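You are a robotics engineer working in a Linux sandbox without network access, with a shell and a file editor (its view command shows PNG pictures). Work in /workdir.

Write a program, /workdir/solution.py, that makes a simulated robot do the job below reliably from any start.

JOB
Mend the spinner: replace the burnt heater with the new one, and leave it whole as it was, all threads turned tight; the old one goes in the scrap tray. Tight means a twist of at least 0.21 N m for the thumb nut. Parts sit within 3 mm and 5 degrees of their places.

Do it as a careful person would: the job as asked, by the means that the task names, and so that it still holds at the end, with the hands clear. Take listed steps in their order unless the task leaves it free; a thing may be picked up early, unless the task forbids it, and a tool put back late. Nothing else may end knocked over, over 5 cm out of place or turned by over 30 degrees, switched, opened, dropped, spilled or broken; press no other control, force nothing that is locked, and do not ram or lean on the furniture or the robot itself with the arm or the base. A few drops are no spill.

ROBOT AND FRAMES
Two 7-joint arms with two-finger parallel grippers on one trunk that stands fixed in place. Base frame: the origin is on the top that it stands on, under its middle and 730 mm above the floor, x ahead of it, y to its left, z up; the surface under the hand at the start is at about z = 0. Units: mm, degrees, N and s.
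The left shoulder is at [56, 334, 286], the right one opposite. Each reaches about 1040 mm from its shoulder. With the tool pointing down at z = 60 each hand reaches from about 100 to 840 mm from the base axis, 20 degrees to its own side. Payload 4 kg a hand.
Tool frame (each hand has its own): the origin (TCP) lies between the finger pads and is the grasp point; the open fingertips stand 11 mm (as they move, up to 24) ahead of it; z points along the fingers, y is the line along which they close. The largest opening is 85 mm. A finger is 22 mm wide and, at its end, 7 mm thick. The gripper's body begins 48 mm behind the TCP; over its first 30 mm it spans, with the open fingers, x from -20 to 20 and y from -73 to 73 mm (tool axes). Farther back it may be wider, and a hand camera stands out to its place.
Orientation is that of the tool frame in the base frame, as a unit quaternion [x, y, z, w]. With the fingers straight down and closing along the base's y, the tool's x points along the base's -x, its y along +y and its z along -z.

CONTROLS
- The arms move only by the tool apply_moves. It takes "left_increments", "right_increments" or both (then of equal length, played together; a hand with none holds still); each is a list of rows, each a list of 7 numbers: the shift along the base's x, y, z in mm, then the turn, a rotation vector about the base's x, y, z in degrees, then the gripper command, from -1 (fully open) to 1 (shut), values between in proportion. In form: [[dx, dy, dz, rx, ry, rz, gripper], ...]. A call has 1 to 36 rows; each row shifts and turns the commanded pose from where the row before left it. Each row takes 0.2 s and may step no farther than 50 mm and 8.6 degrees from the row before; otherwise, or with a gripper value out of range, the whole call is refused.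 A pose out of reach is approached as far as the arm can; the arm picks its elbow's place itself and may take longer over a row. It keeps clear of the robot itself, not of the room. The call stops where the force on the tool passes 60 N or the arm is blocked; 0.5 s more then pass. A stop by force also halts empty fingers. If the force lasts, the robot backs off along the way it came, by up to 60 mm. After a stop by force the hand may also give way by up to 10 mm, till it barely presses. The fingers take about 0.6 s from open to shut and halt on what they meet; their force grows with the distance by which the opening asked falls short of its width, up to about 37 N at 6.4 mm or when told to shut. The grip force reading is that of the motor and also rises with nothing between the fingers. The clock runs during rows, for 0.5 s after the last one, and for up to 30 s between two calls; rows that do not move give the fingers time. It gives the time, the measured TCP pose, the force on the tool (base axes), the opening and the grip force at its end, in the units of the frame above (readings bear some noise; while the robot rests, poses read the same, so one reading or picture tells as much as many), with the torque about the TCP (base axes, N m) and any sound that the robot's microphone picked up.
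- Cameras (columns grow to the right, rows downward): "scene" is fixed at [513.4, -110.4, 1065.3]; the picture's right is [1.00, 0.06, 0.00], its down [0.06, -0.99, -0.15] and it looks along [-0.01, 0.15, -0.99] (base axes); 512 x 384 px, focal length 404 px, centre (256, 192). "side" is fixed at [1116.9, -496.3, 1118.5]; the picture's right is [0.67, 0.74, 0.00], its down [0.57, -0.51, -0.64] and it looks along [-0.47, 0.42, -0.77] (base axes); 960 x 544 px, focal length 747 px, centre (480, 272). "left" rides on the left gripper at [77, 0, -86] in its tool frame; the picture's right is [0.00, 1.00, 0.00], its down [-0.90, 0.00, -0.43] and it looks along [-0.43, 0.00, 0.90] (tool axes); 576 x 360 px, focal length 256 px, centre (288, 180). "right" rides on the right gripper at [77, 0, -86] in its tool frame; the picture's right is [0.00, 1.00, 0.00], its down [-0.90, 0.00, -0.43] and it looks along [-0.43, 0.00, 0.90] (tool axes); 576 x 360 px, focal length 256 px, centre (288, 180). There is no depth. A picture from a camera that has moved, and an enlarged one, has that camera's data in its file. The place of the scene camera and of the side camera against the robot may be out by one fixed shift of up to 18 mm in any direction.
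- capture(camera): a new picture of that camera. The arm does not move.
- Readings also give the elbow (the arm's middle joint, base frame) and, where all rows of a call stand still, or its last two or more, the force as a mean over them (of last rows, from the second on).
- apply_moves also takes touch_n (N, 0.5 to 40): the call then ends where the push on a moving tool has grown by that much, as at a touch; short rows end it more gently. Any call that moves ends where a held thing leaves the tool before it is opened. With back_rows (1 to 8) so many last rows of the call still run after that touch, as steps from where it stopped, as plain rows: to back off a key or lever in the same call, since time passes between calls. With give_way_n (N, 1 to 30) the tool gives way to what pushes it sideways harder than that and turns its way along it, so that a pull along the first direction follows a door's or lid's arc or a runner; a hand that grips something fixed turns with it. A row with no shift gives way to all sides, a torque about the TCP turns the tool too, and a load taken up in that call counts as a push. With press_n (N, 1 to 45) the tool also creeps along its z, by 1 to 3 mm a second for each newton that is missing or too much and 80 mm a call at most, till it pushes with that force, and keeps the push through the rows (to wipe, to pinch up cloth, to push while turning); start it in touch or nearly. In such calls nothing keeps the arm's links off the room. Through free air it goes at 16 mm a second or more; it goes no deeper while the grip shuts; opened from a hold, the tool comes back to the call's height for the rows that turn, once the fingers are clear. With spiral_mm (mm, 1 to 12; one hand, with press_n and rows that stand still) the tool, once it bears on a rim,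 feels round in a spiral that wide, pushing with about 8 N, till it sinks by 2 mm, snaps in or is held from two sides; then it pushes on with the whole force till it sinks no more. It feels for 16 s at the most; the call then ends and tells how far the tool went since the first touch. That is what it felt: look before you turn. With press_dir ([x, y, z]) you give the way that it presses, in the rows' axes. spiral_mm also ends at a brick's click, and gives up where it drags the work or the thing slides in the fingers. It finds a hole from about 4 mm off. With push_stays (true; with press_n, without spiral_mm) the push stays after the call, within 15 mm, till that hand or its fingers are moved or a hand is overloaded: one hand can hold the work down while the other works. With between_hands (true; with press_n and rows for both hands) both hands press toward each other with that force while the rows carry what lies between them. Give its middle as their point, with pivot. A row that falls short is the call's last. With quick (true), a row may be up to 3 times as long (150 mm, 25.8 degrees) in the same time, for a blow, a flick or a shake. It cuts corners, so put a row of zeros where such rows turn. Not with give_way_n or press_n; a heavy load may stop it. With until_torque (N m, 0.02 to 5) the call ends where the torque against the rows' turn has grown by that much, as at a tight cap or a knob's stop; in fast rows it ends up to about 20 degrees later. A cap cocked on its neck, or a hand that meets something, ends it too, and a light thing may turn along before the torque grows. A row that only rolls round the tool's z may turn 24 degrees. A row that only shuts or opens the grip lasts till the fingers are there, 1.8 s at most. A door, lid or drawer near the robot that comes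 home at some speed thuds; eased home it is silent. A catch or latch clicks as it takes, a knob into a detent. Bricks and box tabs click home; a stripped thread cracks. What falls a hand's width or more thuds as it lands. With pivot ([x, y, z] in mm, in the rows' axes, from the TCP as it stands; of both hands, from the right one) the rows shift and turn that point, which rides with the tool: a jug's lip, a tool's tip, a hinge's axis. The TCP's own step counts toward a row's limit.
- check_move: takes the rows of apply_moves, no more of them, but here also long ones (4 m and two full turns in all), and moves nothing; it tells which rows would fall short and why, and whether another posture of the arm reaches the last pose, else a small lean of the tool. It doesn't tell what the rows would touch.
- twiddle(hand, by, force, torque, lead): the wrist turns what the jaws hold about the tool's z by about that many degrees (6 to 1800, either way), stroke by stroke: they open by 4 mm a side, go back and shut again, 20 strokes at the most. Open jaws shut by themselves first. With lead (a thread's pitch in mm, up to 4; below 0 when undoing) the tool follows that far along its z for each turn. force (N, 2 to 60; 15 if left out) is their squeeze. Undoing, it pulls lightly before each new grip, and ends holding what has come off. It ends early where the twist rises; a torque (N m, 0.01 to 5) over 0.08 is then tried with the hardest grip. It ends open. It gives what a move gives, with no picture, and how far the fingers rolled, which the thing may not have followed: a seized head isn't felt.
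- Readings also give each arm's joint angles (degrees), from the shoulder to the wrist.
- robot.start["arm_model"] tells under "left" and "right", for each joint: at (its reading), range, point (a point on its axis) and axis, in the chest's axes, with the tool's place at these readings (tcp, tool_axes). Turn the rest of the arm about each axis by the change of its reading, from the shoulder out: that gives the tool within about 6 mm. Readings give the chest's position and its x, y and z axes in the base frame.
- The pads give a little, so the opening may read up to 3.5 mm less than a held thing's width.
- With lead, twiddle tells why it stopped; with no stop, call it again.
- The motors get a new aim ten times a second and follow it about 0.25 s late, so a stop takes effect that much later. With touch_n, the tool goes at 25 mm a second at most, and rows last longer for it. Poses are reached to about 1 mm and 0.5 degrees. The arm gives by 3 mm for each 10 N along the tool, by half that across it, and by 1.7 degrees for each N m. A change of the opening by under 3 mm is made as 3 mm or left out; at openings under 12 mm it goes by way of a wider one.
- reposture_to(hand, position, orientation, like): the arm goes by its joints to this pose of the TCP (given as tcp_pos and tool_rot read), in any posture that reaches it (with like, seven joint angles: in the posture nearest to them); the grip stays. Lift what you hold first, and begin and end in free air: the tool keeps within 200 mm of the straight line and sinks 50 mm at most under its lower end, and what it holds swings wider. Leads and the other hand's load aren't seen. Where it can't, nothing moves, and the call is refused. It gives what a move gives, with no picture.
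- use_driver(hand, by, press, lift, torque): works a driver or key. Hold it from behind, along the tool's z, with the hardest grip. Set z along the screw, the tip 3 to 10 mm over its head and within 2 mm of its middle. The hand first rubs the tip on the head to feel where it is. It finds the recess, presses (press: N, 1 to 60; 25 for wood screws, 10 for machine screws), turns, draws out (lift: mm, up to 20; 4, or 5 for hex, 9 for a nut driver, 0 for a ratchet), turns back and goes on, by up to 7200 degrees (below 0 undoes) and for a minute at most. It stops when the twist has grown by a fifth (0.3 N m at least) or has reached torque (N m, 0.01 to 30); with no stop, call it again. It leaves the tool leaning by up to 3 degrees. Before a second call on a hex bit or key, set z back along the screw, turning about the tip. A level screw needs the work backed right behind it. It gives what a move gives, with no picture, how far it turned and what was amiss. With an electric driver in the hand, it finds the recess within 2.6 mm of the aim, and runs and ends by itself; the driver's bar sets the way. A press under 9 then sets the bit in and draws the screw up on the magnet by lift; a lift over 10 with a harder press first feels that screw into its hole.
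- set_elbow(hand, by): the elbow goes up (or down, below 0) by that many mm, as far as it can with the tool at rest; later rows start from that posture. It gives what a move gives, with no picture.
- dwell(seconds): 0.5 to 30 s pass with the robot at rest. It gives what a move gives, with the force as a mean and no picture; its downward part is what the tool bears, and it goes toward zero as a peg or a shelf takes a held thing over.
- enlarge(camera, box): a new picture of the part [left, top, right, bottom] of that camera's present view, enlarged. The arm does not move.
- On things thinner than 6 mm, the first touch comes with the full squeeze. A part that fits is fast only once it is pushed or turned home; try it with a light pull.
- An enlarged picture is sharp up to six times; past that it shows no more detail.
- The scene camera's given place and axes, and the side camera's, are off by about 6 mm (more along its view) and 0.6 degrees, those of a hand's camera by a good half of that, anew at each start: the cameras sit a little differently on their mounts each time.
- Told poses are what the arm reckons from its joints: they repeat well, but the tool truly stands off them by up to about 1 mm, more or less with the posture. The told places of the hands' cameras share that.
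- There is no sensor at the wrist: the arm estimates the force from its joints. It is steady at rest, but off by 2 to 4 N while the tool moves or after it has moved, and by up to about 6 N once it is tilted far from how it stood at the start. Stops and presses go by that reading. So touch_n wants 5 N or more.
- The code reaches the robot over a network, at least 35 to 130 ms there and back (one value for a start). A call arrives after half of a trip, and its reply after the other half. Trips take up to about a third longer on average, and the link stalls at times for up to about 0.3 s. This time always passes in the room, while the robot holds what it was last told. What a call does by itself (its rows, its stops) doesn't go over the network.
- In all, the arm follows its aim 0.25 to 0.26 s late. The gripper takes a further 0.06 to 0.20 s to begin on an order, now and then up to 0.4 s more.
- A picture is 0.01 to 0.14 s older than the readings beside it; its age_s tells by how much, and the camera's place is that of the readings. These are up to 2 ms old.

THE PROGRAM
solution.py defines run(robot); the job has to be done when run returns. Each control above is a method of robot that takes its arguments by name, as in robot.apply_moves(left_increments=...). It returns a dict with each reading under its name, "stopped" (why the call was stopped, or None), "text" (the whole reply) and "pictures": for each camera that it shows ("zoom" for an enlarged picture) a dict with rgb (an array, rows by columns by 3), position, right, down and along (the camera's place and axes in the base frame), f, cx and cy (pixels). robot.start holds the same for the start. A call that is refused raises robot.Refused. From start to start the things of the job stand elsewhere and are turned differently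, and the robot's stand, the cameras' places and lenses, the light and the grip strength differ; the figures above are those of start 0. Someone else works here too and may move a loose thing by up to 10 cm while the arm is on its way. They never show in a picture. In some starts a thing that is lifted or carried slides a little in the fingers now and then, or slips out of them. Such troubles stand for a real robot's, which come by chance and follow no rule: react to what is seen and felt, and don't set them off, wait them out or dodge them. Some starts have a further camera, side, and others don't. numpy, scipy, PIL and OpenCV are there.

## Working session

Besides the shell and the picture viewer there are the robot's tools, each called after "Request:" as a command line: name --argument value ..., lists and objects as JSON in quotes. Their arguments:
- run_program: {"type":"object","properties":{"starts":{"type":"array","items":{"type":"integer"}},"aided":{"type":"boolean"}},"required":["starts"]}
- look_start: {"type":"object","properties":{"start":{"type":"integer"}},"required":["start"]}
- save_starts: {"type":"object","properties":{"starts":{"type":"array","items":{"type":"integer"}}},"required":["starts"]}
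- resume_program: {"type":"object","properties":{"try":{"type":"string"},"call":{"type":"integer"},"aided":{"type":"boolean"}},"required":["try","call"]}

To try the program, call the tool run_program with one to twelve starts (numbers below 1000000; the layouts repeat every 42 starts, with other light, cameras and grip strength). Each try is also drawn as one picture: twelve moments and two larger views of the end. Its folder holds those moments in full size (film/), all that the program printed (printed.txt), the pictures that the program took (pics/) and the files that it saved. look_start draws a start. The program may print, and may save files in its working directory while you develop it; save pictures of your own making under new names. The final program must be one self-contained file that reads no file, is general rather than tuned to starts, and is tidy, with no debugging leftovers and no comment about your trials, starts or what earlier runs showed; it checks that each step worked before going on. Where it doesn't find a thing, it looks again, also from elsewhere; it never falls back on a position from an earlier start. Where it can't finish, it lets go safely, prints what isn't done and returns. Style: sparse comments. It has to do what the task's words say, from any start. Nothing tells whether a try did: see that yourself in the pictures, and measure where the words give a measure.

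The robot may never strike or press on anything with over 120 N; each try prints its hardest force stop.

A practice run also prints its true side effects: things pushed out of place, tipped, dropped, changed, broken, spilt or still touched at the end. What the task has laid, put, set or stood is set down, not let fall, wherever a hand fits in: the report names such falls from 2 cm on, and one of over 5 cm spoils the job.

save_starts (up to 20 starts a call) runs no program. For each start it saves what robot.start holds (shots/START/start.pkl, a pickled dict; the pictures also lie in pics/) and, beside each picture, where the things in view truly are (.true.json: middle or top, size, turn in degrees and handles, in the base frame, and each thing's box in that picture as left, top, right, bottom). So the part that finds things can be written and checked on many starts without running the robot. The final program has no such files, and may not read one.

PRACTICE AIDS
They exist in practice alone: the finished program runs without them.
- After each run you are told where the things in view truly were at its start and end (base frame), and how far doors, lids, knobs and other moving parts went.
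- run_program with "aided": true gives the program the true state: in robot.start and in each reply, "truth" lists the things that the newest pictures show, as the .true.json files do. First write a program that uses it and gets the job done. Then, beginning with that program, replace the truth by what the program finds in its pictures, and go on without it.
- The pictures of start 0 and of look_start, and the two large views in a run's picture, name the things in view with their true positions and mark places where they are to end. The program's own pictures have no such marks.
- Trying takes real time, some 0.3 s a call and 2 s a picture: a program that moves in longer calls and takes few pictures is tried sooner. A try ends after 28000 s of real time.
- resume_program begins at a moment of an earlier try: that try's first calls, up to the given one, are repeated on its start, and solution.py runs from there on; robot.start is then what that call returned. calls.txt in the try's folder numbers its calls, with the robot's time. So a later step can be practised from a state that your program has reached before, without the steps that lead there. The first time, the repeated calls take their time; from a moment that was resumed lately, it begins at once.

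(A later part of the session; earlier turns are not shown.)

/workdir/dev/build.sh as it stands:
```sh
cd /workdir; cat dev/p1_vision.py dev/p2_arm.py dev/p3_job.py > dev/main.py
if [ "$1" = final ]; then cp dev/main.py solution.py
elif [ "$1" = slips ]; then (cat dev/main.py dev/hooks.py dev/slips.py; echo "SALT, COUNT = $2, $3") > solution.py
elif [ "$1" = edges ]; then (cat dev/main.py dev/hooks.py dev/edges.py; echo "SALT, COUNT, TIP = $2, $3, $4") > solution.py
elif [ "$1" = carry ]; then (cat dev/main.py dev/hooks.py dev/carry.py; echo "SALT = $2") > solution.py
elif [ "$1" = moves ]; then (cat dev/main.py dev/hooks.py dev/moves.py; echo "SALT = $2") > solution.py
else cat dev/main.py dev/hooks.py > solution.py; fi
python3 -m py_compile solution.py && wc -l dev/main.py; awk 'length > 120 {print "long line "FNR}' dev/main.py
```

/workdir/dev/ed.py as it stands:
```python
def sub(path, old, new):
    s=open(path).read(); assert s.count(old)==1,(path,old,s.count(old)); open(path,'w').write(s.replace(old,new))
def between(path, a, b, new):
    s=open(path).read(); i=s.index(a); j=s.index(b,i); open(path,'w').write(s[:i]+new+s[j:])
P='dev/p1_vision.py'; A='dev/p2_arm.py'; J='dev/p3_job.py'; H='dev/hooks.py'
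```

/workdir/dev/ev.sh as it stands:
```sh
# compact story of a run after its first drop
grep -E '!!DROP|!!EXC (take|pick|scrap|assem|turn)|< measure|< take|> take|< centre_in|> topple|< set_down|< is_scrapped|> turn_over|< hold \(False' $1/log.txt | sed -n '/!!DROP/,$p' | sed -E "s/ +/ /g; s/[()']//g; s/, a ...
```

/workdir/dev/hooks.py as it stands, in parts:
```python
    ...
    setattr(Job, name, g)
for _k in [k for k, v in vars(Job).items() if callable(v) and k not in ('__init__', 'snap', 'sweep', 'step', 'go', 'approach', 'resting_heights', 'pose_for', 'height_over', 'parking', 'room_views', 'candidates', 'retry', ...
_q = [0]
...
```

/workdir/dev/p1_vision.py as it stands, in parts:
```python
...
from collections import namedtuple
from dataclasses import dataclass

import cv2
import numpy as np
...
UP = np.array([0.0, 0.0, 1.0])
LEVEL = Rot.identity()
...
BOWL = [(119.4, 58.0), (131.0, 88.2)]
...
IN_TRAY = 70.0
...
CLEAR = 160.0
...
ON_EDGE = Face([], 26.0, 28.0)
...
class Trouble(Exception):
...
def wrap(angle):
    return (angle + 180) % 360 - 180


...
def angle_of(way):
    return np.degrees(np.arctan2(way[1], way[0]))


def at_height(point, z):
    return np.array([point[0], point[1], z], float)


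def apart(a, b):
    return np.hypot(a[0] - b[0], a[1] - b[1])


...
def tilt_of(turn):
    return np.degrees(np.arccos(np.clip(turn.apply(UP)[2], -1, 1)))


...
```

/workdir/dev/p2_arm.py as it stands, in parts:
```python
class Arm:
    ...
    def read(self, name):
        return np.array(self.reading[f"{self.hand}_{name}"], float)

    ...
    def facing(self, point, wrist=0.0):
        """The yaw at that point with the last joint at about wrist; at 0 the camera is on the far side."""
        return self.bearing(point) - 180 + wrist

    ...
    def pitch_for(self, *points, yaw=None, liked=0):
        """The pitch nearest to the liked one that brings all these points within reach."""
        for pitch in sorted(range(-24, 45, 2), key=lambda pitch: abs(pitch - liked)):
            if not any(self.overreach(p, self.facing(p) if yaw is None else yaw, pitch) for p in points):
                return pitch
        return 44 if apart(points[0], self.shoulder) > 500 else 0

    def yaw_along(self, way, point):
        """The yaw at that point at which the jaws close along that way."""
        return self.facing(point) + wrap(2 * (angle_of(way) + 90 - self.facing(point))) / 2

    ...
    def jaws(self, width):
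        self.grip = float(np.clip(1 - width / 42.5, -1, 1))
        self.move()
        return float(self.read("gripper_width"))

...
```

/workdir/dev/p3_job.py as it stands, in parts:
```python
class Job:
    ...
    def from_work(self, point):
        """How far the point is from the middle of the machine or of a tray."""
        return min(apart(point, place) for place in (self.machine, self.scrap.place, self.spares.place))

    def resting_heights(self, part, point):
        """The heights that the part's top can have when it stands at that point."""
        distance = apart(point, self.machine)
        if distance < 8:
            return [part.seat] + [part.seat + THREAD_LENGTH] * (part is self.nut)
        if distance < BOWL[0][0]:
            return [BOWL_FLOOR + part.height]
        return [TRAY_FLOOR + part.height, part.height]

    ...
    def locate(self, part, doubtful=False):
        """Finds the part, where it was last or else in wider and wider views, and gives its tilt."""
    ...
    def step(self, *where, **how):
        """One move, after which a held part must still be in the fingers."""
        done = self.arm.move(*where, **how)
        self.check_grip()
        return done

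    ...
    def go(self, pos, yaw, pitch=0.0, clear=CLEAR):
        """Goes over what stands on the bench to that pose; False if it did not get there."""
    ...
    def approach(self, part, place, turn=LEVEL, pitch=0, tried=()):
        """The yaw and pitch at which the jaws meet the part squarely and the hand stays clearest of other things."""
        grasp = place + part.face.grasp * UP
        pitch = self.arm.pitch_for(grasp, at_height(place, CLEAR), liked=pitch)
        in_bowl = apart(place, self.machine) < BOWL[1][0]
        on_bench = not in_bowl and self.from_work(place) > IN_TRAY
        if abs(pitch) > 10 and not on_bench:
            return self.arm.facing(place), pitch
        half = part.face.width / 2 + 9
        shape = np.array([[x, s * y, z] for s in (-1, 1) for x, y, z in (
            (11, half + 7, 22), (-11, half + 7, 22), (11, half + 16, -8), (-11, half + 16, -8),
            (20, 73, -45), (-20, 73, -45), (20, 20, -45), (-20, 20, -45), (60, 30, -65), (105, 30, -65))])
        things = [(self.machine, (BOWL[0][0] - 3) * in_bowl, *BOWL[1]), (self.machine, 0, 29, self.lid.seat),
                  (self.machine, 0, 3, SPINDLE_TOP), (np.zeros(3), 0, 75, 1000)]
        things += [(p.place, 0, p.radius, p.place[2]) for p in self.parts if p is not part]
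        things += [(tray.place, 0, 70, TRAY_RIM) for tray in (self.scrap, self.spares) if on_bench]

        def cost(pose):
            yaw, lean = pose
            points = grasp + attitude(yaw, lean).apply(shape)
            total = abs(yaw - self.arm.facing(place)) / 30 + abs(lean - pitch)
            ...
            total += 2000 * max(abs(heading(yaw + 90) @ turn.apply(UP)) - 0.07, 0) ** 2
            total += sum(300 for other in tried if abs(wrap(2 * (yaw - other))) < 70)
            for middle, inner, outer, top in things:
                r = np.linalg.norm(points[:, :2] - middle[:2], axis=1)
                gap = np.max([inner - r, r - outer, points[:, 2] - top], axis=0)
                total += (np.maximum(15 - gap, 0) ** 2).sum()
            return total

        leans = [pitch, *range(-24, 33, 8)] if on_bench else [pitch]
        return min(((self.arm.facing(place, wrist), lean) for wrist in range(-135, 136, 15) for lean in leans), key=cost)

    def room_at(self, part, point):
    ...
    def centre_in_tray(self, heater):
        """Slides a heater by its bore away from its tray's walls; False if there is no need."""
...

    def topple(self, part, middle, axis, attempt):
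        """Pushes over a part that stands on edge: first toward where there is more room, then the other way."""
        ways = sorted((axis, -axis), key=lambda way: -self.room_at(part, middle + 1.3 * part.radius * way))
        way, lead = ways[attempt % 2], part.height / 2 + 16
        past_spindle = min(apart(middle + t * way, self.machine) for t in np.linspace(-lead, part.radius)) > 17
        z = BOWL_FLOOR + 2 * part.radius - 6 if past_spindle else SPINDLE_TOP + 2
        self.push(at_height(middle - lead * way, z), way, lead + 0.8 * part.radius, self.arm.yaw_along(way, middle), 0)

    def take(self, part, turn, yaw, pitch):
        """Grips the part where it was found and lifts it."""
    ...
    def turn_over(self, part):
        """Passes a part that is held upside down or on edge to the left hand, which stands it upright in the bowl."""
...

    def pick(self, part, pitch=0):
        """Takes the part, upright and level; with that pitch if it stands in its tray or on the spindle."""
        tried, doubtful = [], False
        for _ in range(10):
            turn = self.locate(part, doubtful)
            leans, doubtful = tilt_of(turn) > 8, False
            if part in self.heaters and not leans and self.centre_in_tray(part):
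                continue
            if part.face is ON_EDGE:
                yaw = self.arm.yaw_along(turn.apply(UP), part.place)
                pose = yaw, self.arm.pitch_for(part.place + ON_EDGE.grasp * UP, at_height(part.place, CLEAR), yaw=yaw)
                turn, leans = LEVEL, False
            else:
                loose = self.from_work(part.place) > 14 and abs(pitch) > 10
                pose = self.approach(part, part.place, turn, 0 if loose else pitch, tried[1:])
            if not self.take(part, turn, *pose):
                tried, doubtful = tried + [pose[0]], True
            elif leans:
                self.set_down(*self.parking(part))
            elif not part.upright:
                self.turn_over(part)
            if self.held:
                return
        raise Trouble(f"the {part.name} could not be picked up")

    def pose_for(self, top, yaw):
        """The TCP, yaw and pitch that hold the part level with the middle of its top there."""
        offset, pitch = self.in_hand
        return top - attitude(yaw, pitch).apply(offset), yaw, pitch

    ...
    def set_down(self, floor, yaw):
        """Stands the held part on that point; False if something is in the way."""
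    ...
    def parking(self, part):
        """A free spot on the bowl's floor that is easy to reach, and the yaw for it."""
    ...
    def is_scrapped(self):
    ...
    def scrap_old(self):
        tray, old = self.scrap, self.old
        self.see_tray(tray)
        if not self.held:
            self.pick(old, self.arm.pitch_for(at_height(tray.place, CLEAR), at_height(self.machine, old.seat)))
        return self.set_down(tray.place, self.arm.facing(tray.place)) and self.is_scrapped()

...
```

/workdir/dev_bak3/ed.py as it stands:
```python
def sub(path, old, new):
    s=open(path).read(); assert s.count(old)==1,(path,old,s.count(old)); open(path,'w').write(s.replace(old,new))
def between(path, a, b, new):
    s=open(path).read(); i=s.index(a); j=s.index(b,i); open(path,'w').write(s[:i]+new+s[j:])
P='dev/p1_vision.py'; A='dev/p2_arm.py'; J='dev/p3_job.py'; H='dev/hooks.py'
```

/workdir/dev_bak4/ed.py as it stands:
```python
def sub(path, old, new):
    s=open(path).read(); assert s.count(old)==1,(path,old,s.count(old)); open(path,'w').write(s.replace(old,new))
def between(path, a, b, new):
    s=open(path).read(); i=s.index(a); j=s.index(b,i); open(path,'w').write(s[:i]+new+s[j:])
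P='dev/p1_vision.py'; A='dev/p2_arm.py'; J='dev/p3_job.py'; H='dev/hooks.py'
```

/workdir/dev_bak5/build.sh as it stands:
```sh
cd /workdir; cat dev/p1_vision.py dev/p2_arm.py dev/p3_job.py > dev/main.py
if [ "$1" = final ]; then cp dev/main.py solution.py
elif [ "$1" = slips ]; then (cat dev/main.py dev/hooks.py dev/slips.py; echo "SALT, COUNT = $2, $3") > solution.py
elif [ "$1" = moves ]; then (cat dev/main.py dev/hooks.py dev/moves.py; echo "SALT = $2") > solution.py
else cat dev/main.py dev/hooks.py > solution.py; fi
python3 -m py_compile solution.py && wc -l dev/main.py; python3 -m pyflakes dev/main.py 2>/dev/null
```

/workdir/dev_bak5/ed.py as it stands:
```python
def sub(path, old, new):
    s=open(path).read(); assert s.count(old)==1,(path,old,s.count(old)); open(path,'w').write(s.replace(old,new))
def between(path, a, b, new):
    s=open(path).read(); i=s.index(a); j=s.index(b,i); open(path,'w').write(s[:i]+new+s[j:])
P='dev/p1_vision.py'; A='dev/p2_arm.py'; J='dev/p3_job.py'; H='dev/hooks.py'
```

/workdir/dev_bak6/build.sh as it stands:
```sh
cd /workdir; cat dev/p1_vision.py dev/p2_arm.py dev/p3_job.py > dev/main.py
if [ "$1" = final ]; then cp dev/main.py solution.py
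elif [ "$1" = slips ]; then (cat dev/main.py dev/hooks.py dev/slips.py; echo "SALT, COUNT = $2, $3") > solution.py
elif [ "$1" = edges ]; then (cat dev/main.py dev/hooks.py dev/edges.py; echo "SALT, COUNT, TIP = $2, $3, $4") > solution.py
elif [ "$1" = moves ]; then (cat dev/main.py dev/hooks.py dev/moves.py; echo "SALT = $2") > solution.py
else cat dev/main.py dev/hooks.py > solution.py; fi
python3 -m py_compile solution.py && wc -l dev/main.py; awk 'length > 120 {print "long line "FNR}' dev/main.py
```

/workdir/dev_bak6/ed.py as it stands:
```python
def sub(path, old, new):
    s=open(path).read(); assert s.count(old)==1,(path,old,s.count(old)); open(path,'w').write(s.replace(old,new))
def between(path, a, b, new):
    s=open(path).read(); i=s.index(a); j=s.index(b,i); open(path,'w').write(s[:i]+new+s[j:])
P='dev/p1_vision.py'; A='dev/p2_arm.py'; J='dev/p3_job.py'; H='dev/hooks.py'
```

```bash
cd /workdir && python3 - <<'E'
exec(open('dev/ed.py').read())
sub(H,"'search_bowl', 'overlook', 'push')","'search_bowl', 'search_view', 'from_work', 'on_bench', 'look_down', 'overlook', 'push')")
sub(J,'''    def resting_heights(''','''    def on_bench(self, point):
        return apart(point, self.machine) > BOWL[1][0] and self.from_work(point) > IN_TRAY

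    def resting_heights(''')
sub(J,'''        in_bowl = apart(place, self.machine) < BOWL[1][0]
        on_bench = not in_bowl and self.from_work(place) > IN_TRAY
''','''        in_bowl, on_bench = apart(place, self.machine) < BOWL[1][0], self.on_bench(place)
''')
sub(J,'''        leans = [pitch, *range(-24, 33, 8)] if on_bench else [pitch]
        return min(((self.arm.facing(place, wrist), lean) for wrist in range(-135, 136, 15) for lean in leans), key=cost)
''','''        yaws = [self.arm.facing(place, wrist) for wrist in range(-135, 136, 15)]
        return min(product(yaws, [pitch, *range(-24, 33, 8)] if on_bench else [pitch]), key=cost)
''')
sub(P,'from dataclasses import dataclass\n','from dataclasses import dataclass\nfrom itertools import product\n')
between(J,'    def pick(','    def pose_for(','''    def pick(self, part, pitch=0):
        """Takes the part, upright and level; with that pitch if it stands in its tray or on the spindle."""
        tried, doubtful = [], False
        for _ in range(10):
            turn = self.locate(part, doubtful)
            askew, doubtful = tilt_of(turn) > 8, False
            if part in self.heaters and not askew and self.centre_in_tray(part):
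                continue
            if part.face is ON_EDGE:
                yaw = self.arm.yaw_along(turn.apply(UP), part.place)
                pose = yaw, self.arm.pitch_for(part.place + ON_EDGE.grasp * UP, at_height(part.place, CLEAR), yaw=yaw)
                turn, askew = LEVEL, False
            else:
                loose = self.from_work(part.place) > 8 and abs(pitch) > 10
                pose = self.approach(part, part.place, turn, 0 if loose else pitch, tried[1:])
                askew = askew or self.on_bench(part.place) and abs(pose[1]) > 10
            if not self.take(part, turn, *pose):
                tried, doubtful = tried + [pose[0]], True
            elif askew:
                self.set_down(*self.parking(part))
            elif not part.upright:
                self.turn_over(part)
            if self.held:
                return
        raise Trouble(f"the {part.name} could not be picked up")

''')
sub(J,'''        return self.set_down(tray.place, self.arm.facing(tray.place)) and self.is_scrapped()''','''            self.step(at_height(self.arm.pos, CLEAR))
        return self.set_down(tray.place, self.arm.facing(tray.place)) and self.is_scrapped()''')
E
sh dev/build.sh carry 1
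```

```text
1242 dev/main.py
```

Request:
run_program --starts '[211,213,214,217,218,223,225,226]' --aided true

```text
start 211: the program ran to its end; ended at 2167 s after 639 calls; force stops 0; side effects: maker burnt was dropped, not set down; picture: runs/035_start211/film.png
truly, at the start (base frame, mm): hire floss maker middle [443.0, 4.0, 58.0], turned -22.0 degrees; new heater middle [168.0, 55.0, 17.0], turned 9.0 degrees; spinner lid middle [443.0, 4.0, 92.0], turned -22.0 degrees; thumb nut middle [443.0, 4.0, 114.0], turned -22.0 degrees; burnt heater middle [443.0, 4.0, 71.0], turned -22.0 degrees; scrap tray top [767.0, 19.0, 4.0], turned 7.0 degrees; favour jar lid middle [400.0, 315.0, 81.0], turned -180.0 degrees; favour jar middle [400.0, 315.0, 43.0], turned -180.0 degrees; kraft party bag middle [240.0, 315.0, 59.0]
truly, at the end (base frame, mm): hire floss maker middle [443.0, 5.0, 58.0], turned -22.0 degrees; new heater middle [329.0, 59.0, 13.0], turned -148.0 degrees; spinner lid middle [514.0, 17.0, 62.0], turned -54.0 degrees; thumb nut middle [443.0, 80.0, 58.0], turned 105.0 degrees; burnt heater middle [766.0, 20.0, 17.0], turned -41.0 degrees; scrap tray top [767.0, 20.0, 4.0], turned 7.0 degrees; spares tray middle [167.0, 59.0, 11.0], turned 9.0 degrees; favour jar lid middle [400.0, 315.0, 81.0], turned -180.0 degrees; kraft party bag middle [240.0, 315.0, 59.0]; favour jar middle [400.0, 315.0, 43.0], turned -180.0 degrees
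the burnt heater slipped out of the fingers
the new heater slipped out of the fingers
Stopped: the new heater could not be picked up. Not done: fit the new heater; put the lid on; screw the thumb nut tight; check the scrap tray.

start 213: the program ran to its end; ended at 893 s after 401 calls; force stops 0; side effects: none; picture: runs/035_start213/film.png
truly, at the start (base frame, mm): hire floss maker middle [449.0, -44.0, 58.0], turned 27.0 degrees; new heater middle [165.0, 99.0, 17.0], turned -25.0 degrees; spinner lid middle [449.0, -44.0, 92.0], turned 27.0 degrees; thumb nut middle [449.0, -44.0, 114.0], turned 27.0 degrees; burnt heater middle [449.0, -44.0, 71.0], turned 27.0 degrees; scrap tray top [765.0, 68.0, 4.0], turned 15.0 degrees; favour jar lid middle [400.0, 315.0, 81.0], turned -180.0 degrees; favour jar middle [400.0, 315.0, 43.0], turned -180.0 degrees; kraft party bag middle [240.0, 315.0, 59.0]; floss maker leaflet middle [736.0, 292.0, 133.0], turned 2.0 degrees; spares tray middle [166.0, 103.0, 11.0], turned -25.0 degrees
truly, at the end (base frame, mm): hire floss maker middle [449.0, -44.0, 58.0], turned 27.0 degrees; new heater middle [450.0, -44.0, 71.0], turned 62.0 degrees; spinner lid middle [449.0, -44.0, 92.0], turned 19.0 degrees; thumb nut middle [449.0, -44.0, 113.0], turned 69.0 degrees; burnt heater middle [765.0, 68.0, 17.0], turned 13.0 degrees; scrap tray top [765.0, 68.0, 4.0], turned 15.0 degrees; scrap tray middle [765.0, 68.0, 11.0], turned 15.0 degrees; floss maker leaflet middle [736.0, 292.0, 133.0], turned 2.0 degrees; favour jar lid middle [400.0, 315.0, 81.0], turned -180.0 degrees; kraft party bag middle [240.0, 315.0, 59.0]; favour jar middle [400.0, 315.0, 43.0], turned -180.0 degrees
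the burnt heater slipped out of the fingers
the new heater slipped out of the fingers
the lid slipped out of the fingers
The spinner is mended.

start 214: the program ran to its end; ended at 732 s after 355 calls; force stops 0; side effects: none; picture: runs/035_start214/film.png
truly, at the start (base frame, mm): hire floss maker middle [267.0, -136.0, 58.0], turned -81.0 degrees; new heater middle [312.0, 228.0, 17.0], turned -104.0 degrees; spinner lid middle [267.0, -136.0, 92.0], turned -81.0 degrees; thumb nut middle [267.0, -136.0, 114.0], turned -81.0 degrees; burnt heater middle [267.0, -136.0, 71.0], turned -81.0 degrees; scrap tray top [340.0, -461.0, 4.0], turned -93.0 degrees; favour jar lid middle [565.0, -50.0, 81.0], turned 90.0 degrees; kraft party bag middle [565.0, 110.0, 59.0]; floss maker leaflet middle [543.0, -354.0, 133.0], turned -89.0 degrees; favour jar middle [565.0, -50.0, 43.0], turned 90.0 degrees; scrap tray middle [340.0, -461.0, 11.0], turned -93.0 degrees; spares tray middle [316.0, 227.0, 11.0], turned -104.0 degrees
truly, at the end (base frame, mm): hire floss maker middle [267.0, -136.0, 58.0], turned -81.0 degrees; new heater middle [267.0, -136.0, 71.0], turned -155.0 degrees; spinner lid middle [267.0, -136.0, 92.0], turned -92.0 degrees; thumb nut middle [267.0, -136.0, 113.0], turned -46.0 degrees; burnt heater middle [341.0, -462.0, 17.0], turned -177.0 degrees; scrap tray top [340.0, -461.0, 4.0], turned -93.0 degrees; scrap tray middle [340.0, -461.0, 11.0], turned -93.0 degrees; floss maker leaflet middle [543.0, -354.0, 133.0], turned -89.0 degrees; favour box middle [412.0, 630.0, 33.0], turned 3.0 degrees
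the burnt heater slipped out of the fingers
the new heater slipped out of the fingers
The spinner is mended.

start 217: the program ran to its end; ended at 1884 s after 604 calls; force stops 0; side effects: maker burnt was dropped, not set down; picture: runs/035_start217/film.png
truly, at the start (base frame, mm): hire floss maker middle [336.0, -159.0, 58.0], turned -64.0 degrees; new heater middle [149.0, 118.0, 17.0], turned -60.0 degrees; spinner lid middle [336.0, -159.0, 92.0], turned -64.0 degrees; thumb nut middle [336.0, -159.0, 114.0], turned -64.0 degrees; burnt heater middle [336.0, -159.0, 71.0], turned -64.0 degrees; scrap tray top [623.0, -368.0, 4.0], turned -10.0 degrees; favour jar lid middle [506.0, 81.0, 81.0], turned 135.0 degrees; favour jar middle [506.0, 81.0, 43.0], turned 135.0 degrees; scrap tray middle [623.0, -368.0, 11.0], turned -10.0 degrees; kraft party bag middle [392.0, 194.0, 59.0]
truly, at the end (base frame, mm): hire floss maker middle [336.0, -159.0, 58.0], turned -64.0 degrees; new heater middle [149.0, 118.0, 17.0], turned -60.0 degrees; spinner lid middle [409.0, -158.0, 62.0], turned -97.0 degrees; thumb nut middle [350.0, -83.0, 58.0], turned 65.0 degrees; burnt heater middle [363.0, -286.0, 13.0], turned -86.0 degrees; scrap tray top [624.0, -369.0, 4.0], turned -10.0 degrees; scrap tray middle [624.0, -369.0, 11.0], turned -10.0 degrees; floss maker leaflet middle [739.0, -167.0, 133.0], turned -45.0 degrees; favour jar lid middle [506.0, 81.0, 81.0], turned 135.0 degrees; favour jar middle [506.0, 81.0, 43.0], turned 135.0 degrees
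the burnt heater slipped out of the fingers
Stopped: the burnt heater could not be picked up. Not done: put the burnt heater in the scrap tray; fit the new heater; put the lid on; screw the thumb nut tight; check the scrap tray.

start 218: the program ran to its end; ended at 980 s after 429 calls; force stops 0; side effects: none; picture: runs/035_start218/film.png
truly, at the start (base frame, mm): hire floss maker middle [438.0, 6.0, 58.0], turned 14.0 degrees; new heater middle [148.0, 159.0, 17.0], turned 0.0 degrees; spinner lid middle [438.0, 6.0, 92.0], turned 14.0 degrees; thumb nut middle [438.0, 6.0, 114.0], turned 14.0 degrees; burnt heater middle [438.0, 6.0, 71.0], turned 14.0 degrees; scrap tray top [828.0, 29.0, 4.0], turned 4.0 degrees; favour jar lid middle [400.0, 315.0, 81.0], turned -180.0 degrees; favour jar middle [400.0, 315.0, 43.0], turned -180.0 degrees; floss maker leaflet middle [685.0, 301.0, 133.0], turned 3.0 degrees; kraft party bag middle [240.0, 315.0, 59.0]
truly, at the end (base frame, mm): 
the burnt heater slipped out of the fingers
the new heater slipped out of the fingers
The spinner is mended.

start 223: the program ran to its end; ended at 738 s after 371 calls; force stops 0; side effects: maker burnt was dropped, not set down; picture: runs/035_start223/film.png
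truly, at the start (base frame, mm): hire floss maker middle [441.0, -58.0, 58.0], turned 16.0 degrees; new heater middle [156.0, 41.0, 17.0], turned -19.0 degrees; spinner lid middle [441.0, -58.0, 92.0], turned 16.0 degrees; thumb nut middle [441.0, -58.0, 114.0], turned 16.0 degrees; burnt heater middle [441.0, -58.0, 71.0], turned 16.0 degrees; scrap tray top [708.0, 58.0, 4.0], turned -12.0 degrees; favour jar lid middle [400.0, 315.0, 81.0], turned -180.0 degrees; favour jar middle [400.0, 315.0, 43.0], turned -180.0 degrees; floss maker leaflet middle [671.0, 289.0, 133.0], turned -4.0 degrees; kraft party bag middle [240.0, 315.0, 59.0]; spares tray middle [157.0, 45.0, 11.0], turned -19.0 degrees; scrap tray middle [708.0, 58.0, 11.0], turned -12.0 degrees
truly, at the end (base frame, mm): hire floss maker middle [441.0, -58.0, 58.0], turned 16.0 degrees; new heater middle [442.0, -58.0, 71.0], turned -47.0 degrees; spinner lid middle [441.0, -58.0, 92.0], turned 4.0 degrees; thumb nut middle [441.0, -58.0, 113.0], turned 69.0 degrees; burnt heater middle [711.0, 61.0, 17.0], turned -56.0 degrees; scrap tray top [708.0, 58.0, 4.0], turned -12.0 degrees; scrap tray middle [708.0, 58.0, 11.0], turned -12.0 degrees; floss maker leaflet middle [671.0, 289.0, 133.0], turned -4.0 degrees; favour jar lid middle [400.0, 315.0, 81.0], turned -180.0 degrees; kraft party bag middle [240.0, 315.0, 59.0]; favour jar middle [400.0, 315.0, 43.0], turned -180.0 degrees
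the burnt heater slipped out of the fingers
the new heater slipped out of the fingers
The spinner is mended.

start 225: the program ran to its end; ended at 822 s after 408 calls; force stops 0; side effects: maker burnt was dropped, not set down; picture: runs/035_start225/film.png
truly, at the start (base frame, mm): hire floss maker middle [380.0, -24.0, 58.0], turned 13.0 degrees; new heater middle [120.0, 139.0, 17.0], turned -16.0 degrees; spinner lid middle [380.0, -24.0, 92.0], turned 13.0 degrees; thumb nut middle [380.0, -24.0, 114.0], turned 13.0 degrees; burnt heater middle [380.0, -24.0, 71.0], turned 13.0 degrees; scrap tray top [721.0, 50.0, 4.0], turned 28.0 degrees; favour jar lid middle [350.0, 315.0, 81.0], turned -180.0 degrees; favour jar middle [350.0, 315.0, 43.0], turned -180.0 degrees; floss maker leaflet middle [652.0, 296.0, 133.0], turned -3.0 degrees; kraft party bag middle [190.0, 315.0, 59.0]; spares tray middle [121.0, 143.0, 11.0], turned -16.0 degrees; scrap tray middle [721.0, 50.0, 11.0], turned 28.0 degrees
truly, at the end (base frame, mm): 
the burnt heater slipped out of the fingers
the burnt heater slipped out of the fingers
the new heater slipped out of the fingers
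the thumb nut slipped out of the fingers
The spinner is mended.

start 226: the program ran to its end; ended at 815 s after 374 calls; force stops 0; side effects: none; picture: runs/035_start226/film.png
truly, at the start (base frame, mm): hire floss maker middle [281.0, -159.0, 58.0], turned -33.0 degrees; new heater middle [151.0, 130.0, 17.0], turned -45.0 degrees; spinner lid middle [281.0, -159.0, 92.0], turned -33.0 degrees; thumb nut middle [281.0, -159.0, 114.0], turned -33.0 degrees; burnt heater middle [281.0, -159.0, 71.0], turned -33.0 degrees; scrap tray top [566.0, -324.0, 4.0], turned -46.0 degrees; favour jar lid middle [506.0, 81.0, 81.0], turned 135.0 degrees; favour jar middle [506.0, 81.0, 43.0], turned 135.0 degrees; kraft party bag middle [392.0, 194.0, 59.0]; floss maker leaflet middle [742.0, -206.0, 133.0], turned -47.0 degrees; scrap tray middle [566.0, -324.0, 11.0], turned -46.0 degrees
truly, at the end (base frame, mm): hire floss maker middle [281.0, -159.0, 58.0], turned -33.0 degrees; new heater middle [280.0, -159.0, 71.0], turned -111.0 degrees; spinner lid middle [281.0, -159.0, 92.0], turned -45.0 degrees; thumb nut middle [281.0, -159.0, 113.0], turned 9.0 degrees; burnt heater middle [567.0, -324.0, 17.0], turned -76.0 degrees; scrap tray top [566.0, -324.0, 4.0], turned -46.0 degrees; scrap tray middle [566.0, -324.0, 11.0], turned -46.0 degrees; floss maker leaflet middle [742.0, -206.0, 133.0], turned -47.0 degrees
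the burnt heater slipped out of the fingers
the new heater slipped out of the fingers
The spinner is mended.
```

```bash
cd /workdir && python3 - <<'E'
exec(open('dev/ed.py').read())
sub(J,'''            self.step(at_height(self.arm.pos, CLEAR))
        return self.set_down(tray.place''','''        return self.set_down(tray.place''')
E
sh dev/ev.sh runs/035_start211 200 | sed -n '/DROP new/,$p' | head -24;  sh dev/ev.sh runs/035_start217 24; for s in 213 214 218 225 226; do echo == $s; sh dev/ev.sh runs/035_start$s 100 | grep -E 'DROP|take (burnt|new)|take False|centre_in_tray True|turn_over' | tr '\n' ';' | sed -E 's/(\.[0-9])[0-9]+/\1/g; s/ heater//g' | cut -c1-400; echo; done
```

```text
 !!DROP new heater r 190 of 280
 !!EXC assemble Slippedthe new heater slipped out of the fingers
 < measure None, T [329., 59., 26.], 180
 < edge None, T [[329., 59., 13.], 180, -148.0]
 < measure None, T [329., 59., 26.], 180
 < edge None, T [[329., 59., 13.], 180, -148.0]
 < measure [328.6, 58.7, 26. ], tilt 0.0, T [329., 59., 26.], 180
 < centre_in_tray False
 > take new heater -109.64543935134049 0
 < take False
 < measure None, T [329., 59., 26.], 180
 < edge None, T [[329., 59., 13.], 180, -148.0]
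 < measure [328.5, 59. , 26. ], tilt 0.0, T [329., 59., 26.], 180
 < centre_in_tray False
 > take new heater -109.61679486941145 0
 < take False
 < measure None, T [329., 59., 26.], 180
 < edge None, T [[329., 59., 13.], 180, -148.0]
 < measure [328.6, 58.7, 26. ], tilt 0.0, T [329., 59., 26.], 180
 < centre_in_tray False
 > take new heater -109.6449918863332 0
 < take False
 < measure None, T [329., 59., 26.], 180
 < edge None, T [[329., 59., 13.], 180, -148.0]
 !!DROP burnt heater r 254 of 355
 !!EXC scrap_old Slippedthe burnt heater slipped out of the fingers
 < measure None, T [363., -286., 26.], 0
 < edge None, T [[363., -286., 13.], 0, -86.0]
 < measure [363.3, -286.2, 26. ], tilt 0.0, T [363., -286., 26.], 0
 < centre_in_tray False
 > take burnt heater -171.790458677891 0
 < take False
 < measure None, T [363., -286., 26.], 0
 < edge None, T [[363., -286., 13.], 0, -86.0]
 < measure None, T [363., -286., 26.], 0
 < edge None, T [[363., -286., 13.], 0, -86.0]
 < measure None, T [363., -286., 26.], 0
 < edge None, T [[363., -286., 13.], 0, -86.0]
 < measure [363.2, -286.5, 26. ], tilt 0.0, T [363., -286., 26.], 0
 < centre_in_tray False
 > take burnt heater -171.84486838782797 0
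 < take False
 < measure [363.2, -286.5, 26. ], tilt 0.0, T [363., -286., 26.], 0
 < centre_in_tray False
 > take burnt heater -306.83896346328754 0
 < take False
 < measure None, T [363., -286., 26.], 0
 < edge None, T [[363., -286., 13.], 0, -86.0]
== 213
 !!DROP burnt r 219 of 336; > take burnt -147.5 2; > take new -103.6 0; !!DROP new r 142 of 316; > take new -47.3 0;

== 214
 !!DROP burnt r 130 of 332; > take burnt -237.9 0; > take new -114.3 0; !!DROP new r 156 of 370; > take new -92.4 -8;

== 218
 !!DROP burnt r 288 of 391; > take burnt -65.0 0; > turn_over burnt; > take burnt -71.4 0; > take new -100.2 0; !!DROP new r 224 of 326; > take new -46.3 -16; > take new -236.7 0;

== 225
 !!DROP burnt r 333 of 349; > take burnt -151.6 22; > take burnt -56.0 0; > take burnt -55.9 0; > take new -97.2 0; !!DROP new r 171 of 305; > take new -38.7 0;

== 226
 !!DROP burnt r 111 of 329; > take burnt -125.0 0; > turn_over burnt; > take burnt -95.1 -2; > take new -101.0 0; !!DROP new r 177 of 316; > take new -98.4 0;
```

```bash
cd /workdir && python3 - <<'E'
exec(open('dev/ed.py').read())
sub(J,'''        return apart(point, self.machine) > BOWL[1][0] and self.from_work(point) > IN_TRAY''','''        return apart(point, self.machine) > BOWL[0][0] and self.from_work(point) > IN_TRAY''')
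sub(J,'''        in_bowl, on_bench = apart(place, self.machine) < BOWL[1][0], self.on_bench(place)
''','''        on_bench = self.on_bench(place)
''')
sub(J,'''(self.machine, (BOWL[0][0] - 3) * in_bowl, *BOWL[1])''','''(self.machine, 0 if on_bench else BOWL[0][0] - 3, *BOWL[1])''')
sub(J,'''    def topple(self''','''    def draw_out(self, part):
        """Drags a part away from under the bowl's rim, with the hand leaning outward; False if there is no need."""
        distance = apart(part.place, self.machine)
        if not BOWL[0][0] < distance < BOWL[1][0] + 34:
            return False
        way = at_height(part.place - self.machine, 0) / distance
        grasp = at_height(part.place + 10 * way, 28)
        yaw = self.arm.facing(grasp, wrap(angle_of(way) - self.arm.facing(grasp)))
        pitch = self.arm.pitch_for(grasp + 40 * way + 80 * UP, yaw=yaw, liked=28)
        if self.go(grasp + 40 * (way + UP), yaw, pitch, clear=110):
            self.step(grasp, step=5, touch_n=8)
            self.arm.jaws(0)
            self.step(self.arm.pos + (185 - distance) * way + 2 * UP, step=5, touch_n=14)
            self.arm.jaws(85)
            self.step(self.arm.pos + 15 * way + 45 * UP, step=15)
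            part.place = part.place + (185 - distance) * way
        return True

    def topple(self''')
sub(J,'''            if part in self.heaters and not askew and self.centre_in_tray(part):''','''            if self.draw_out(part) or part in self.heaters and not askew and self.centre_in_tray(part):''')
E
grep -n "def go" -A16 dev/p3_job.py | head -3
```

```text
340:    def go(self, pos, yaw, pitch=0.0, clear=CLEAR):
341-        """Goes over what stands on the bench to that pose; False if it did not get there."""
342-        arm = self.arm
```

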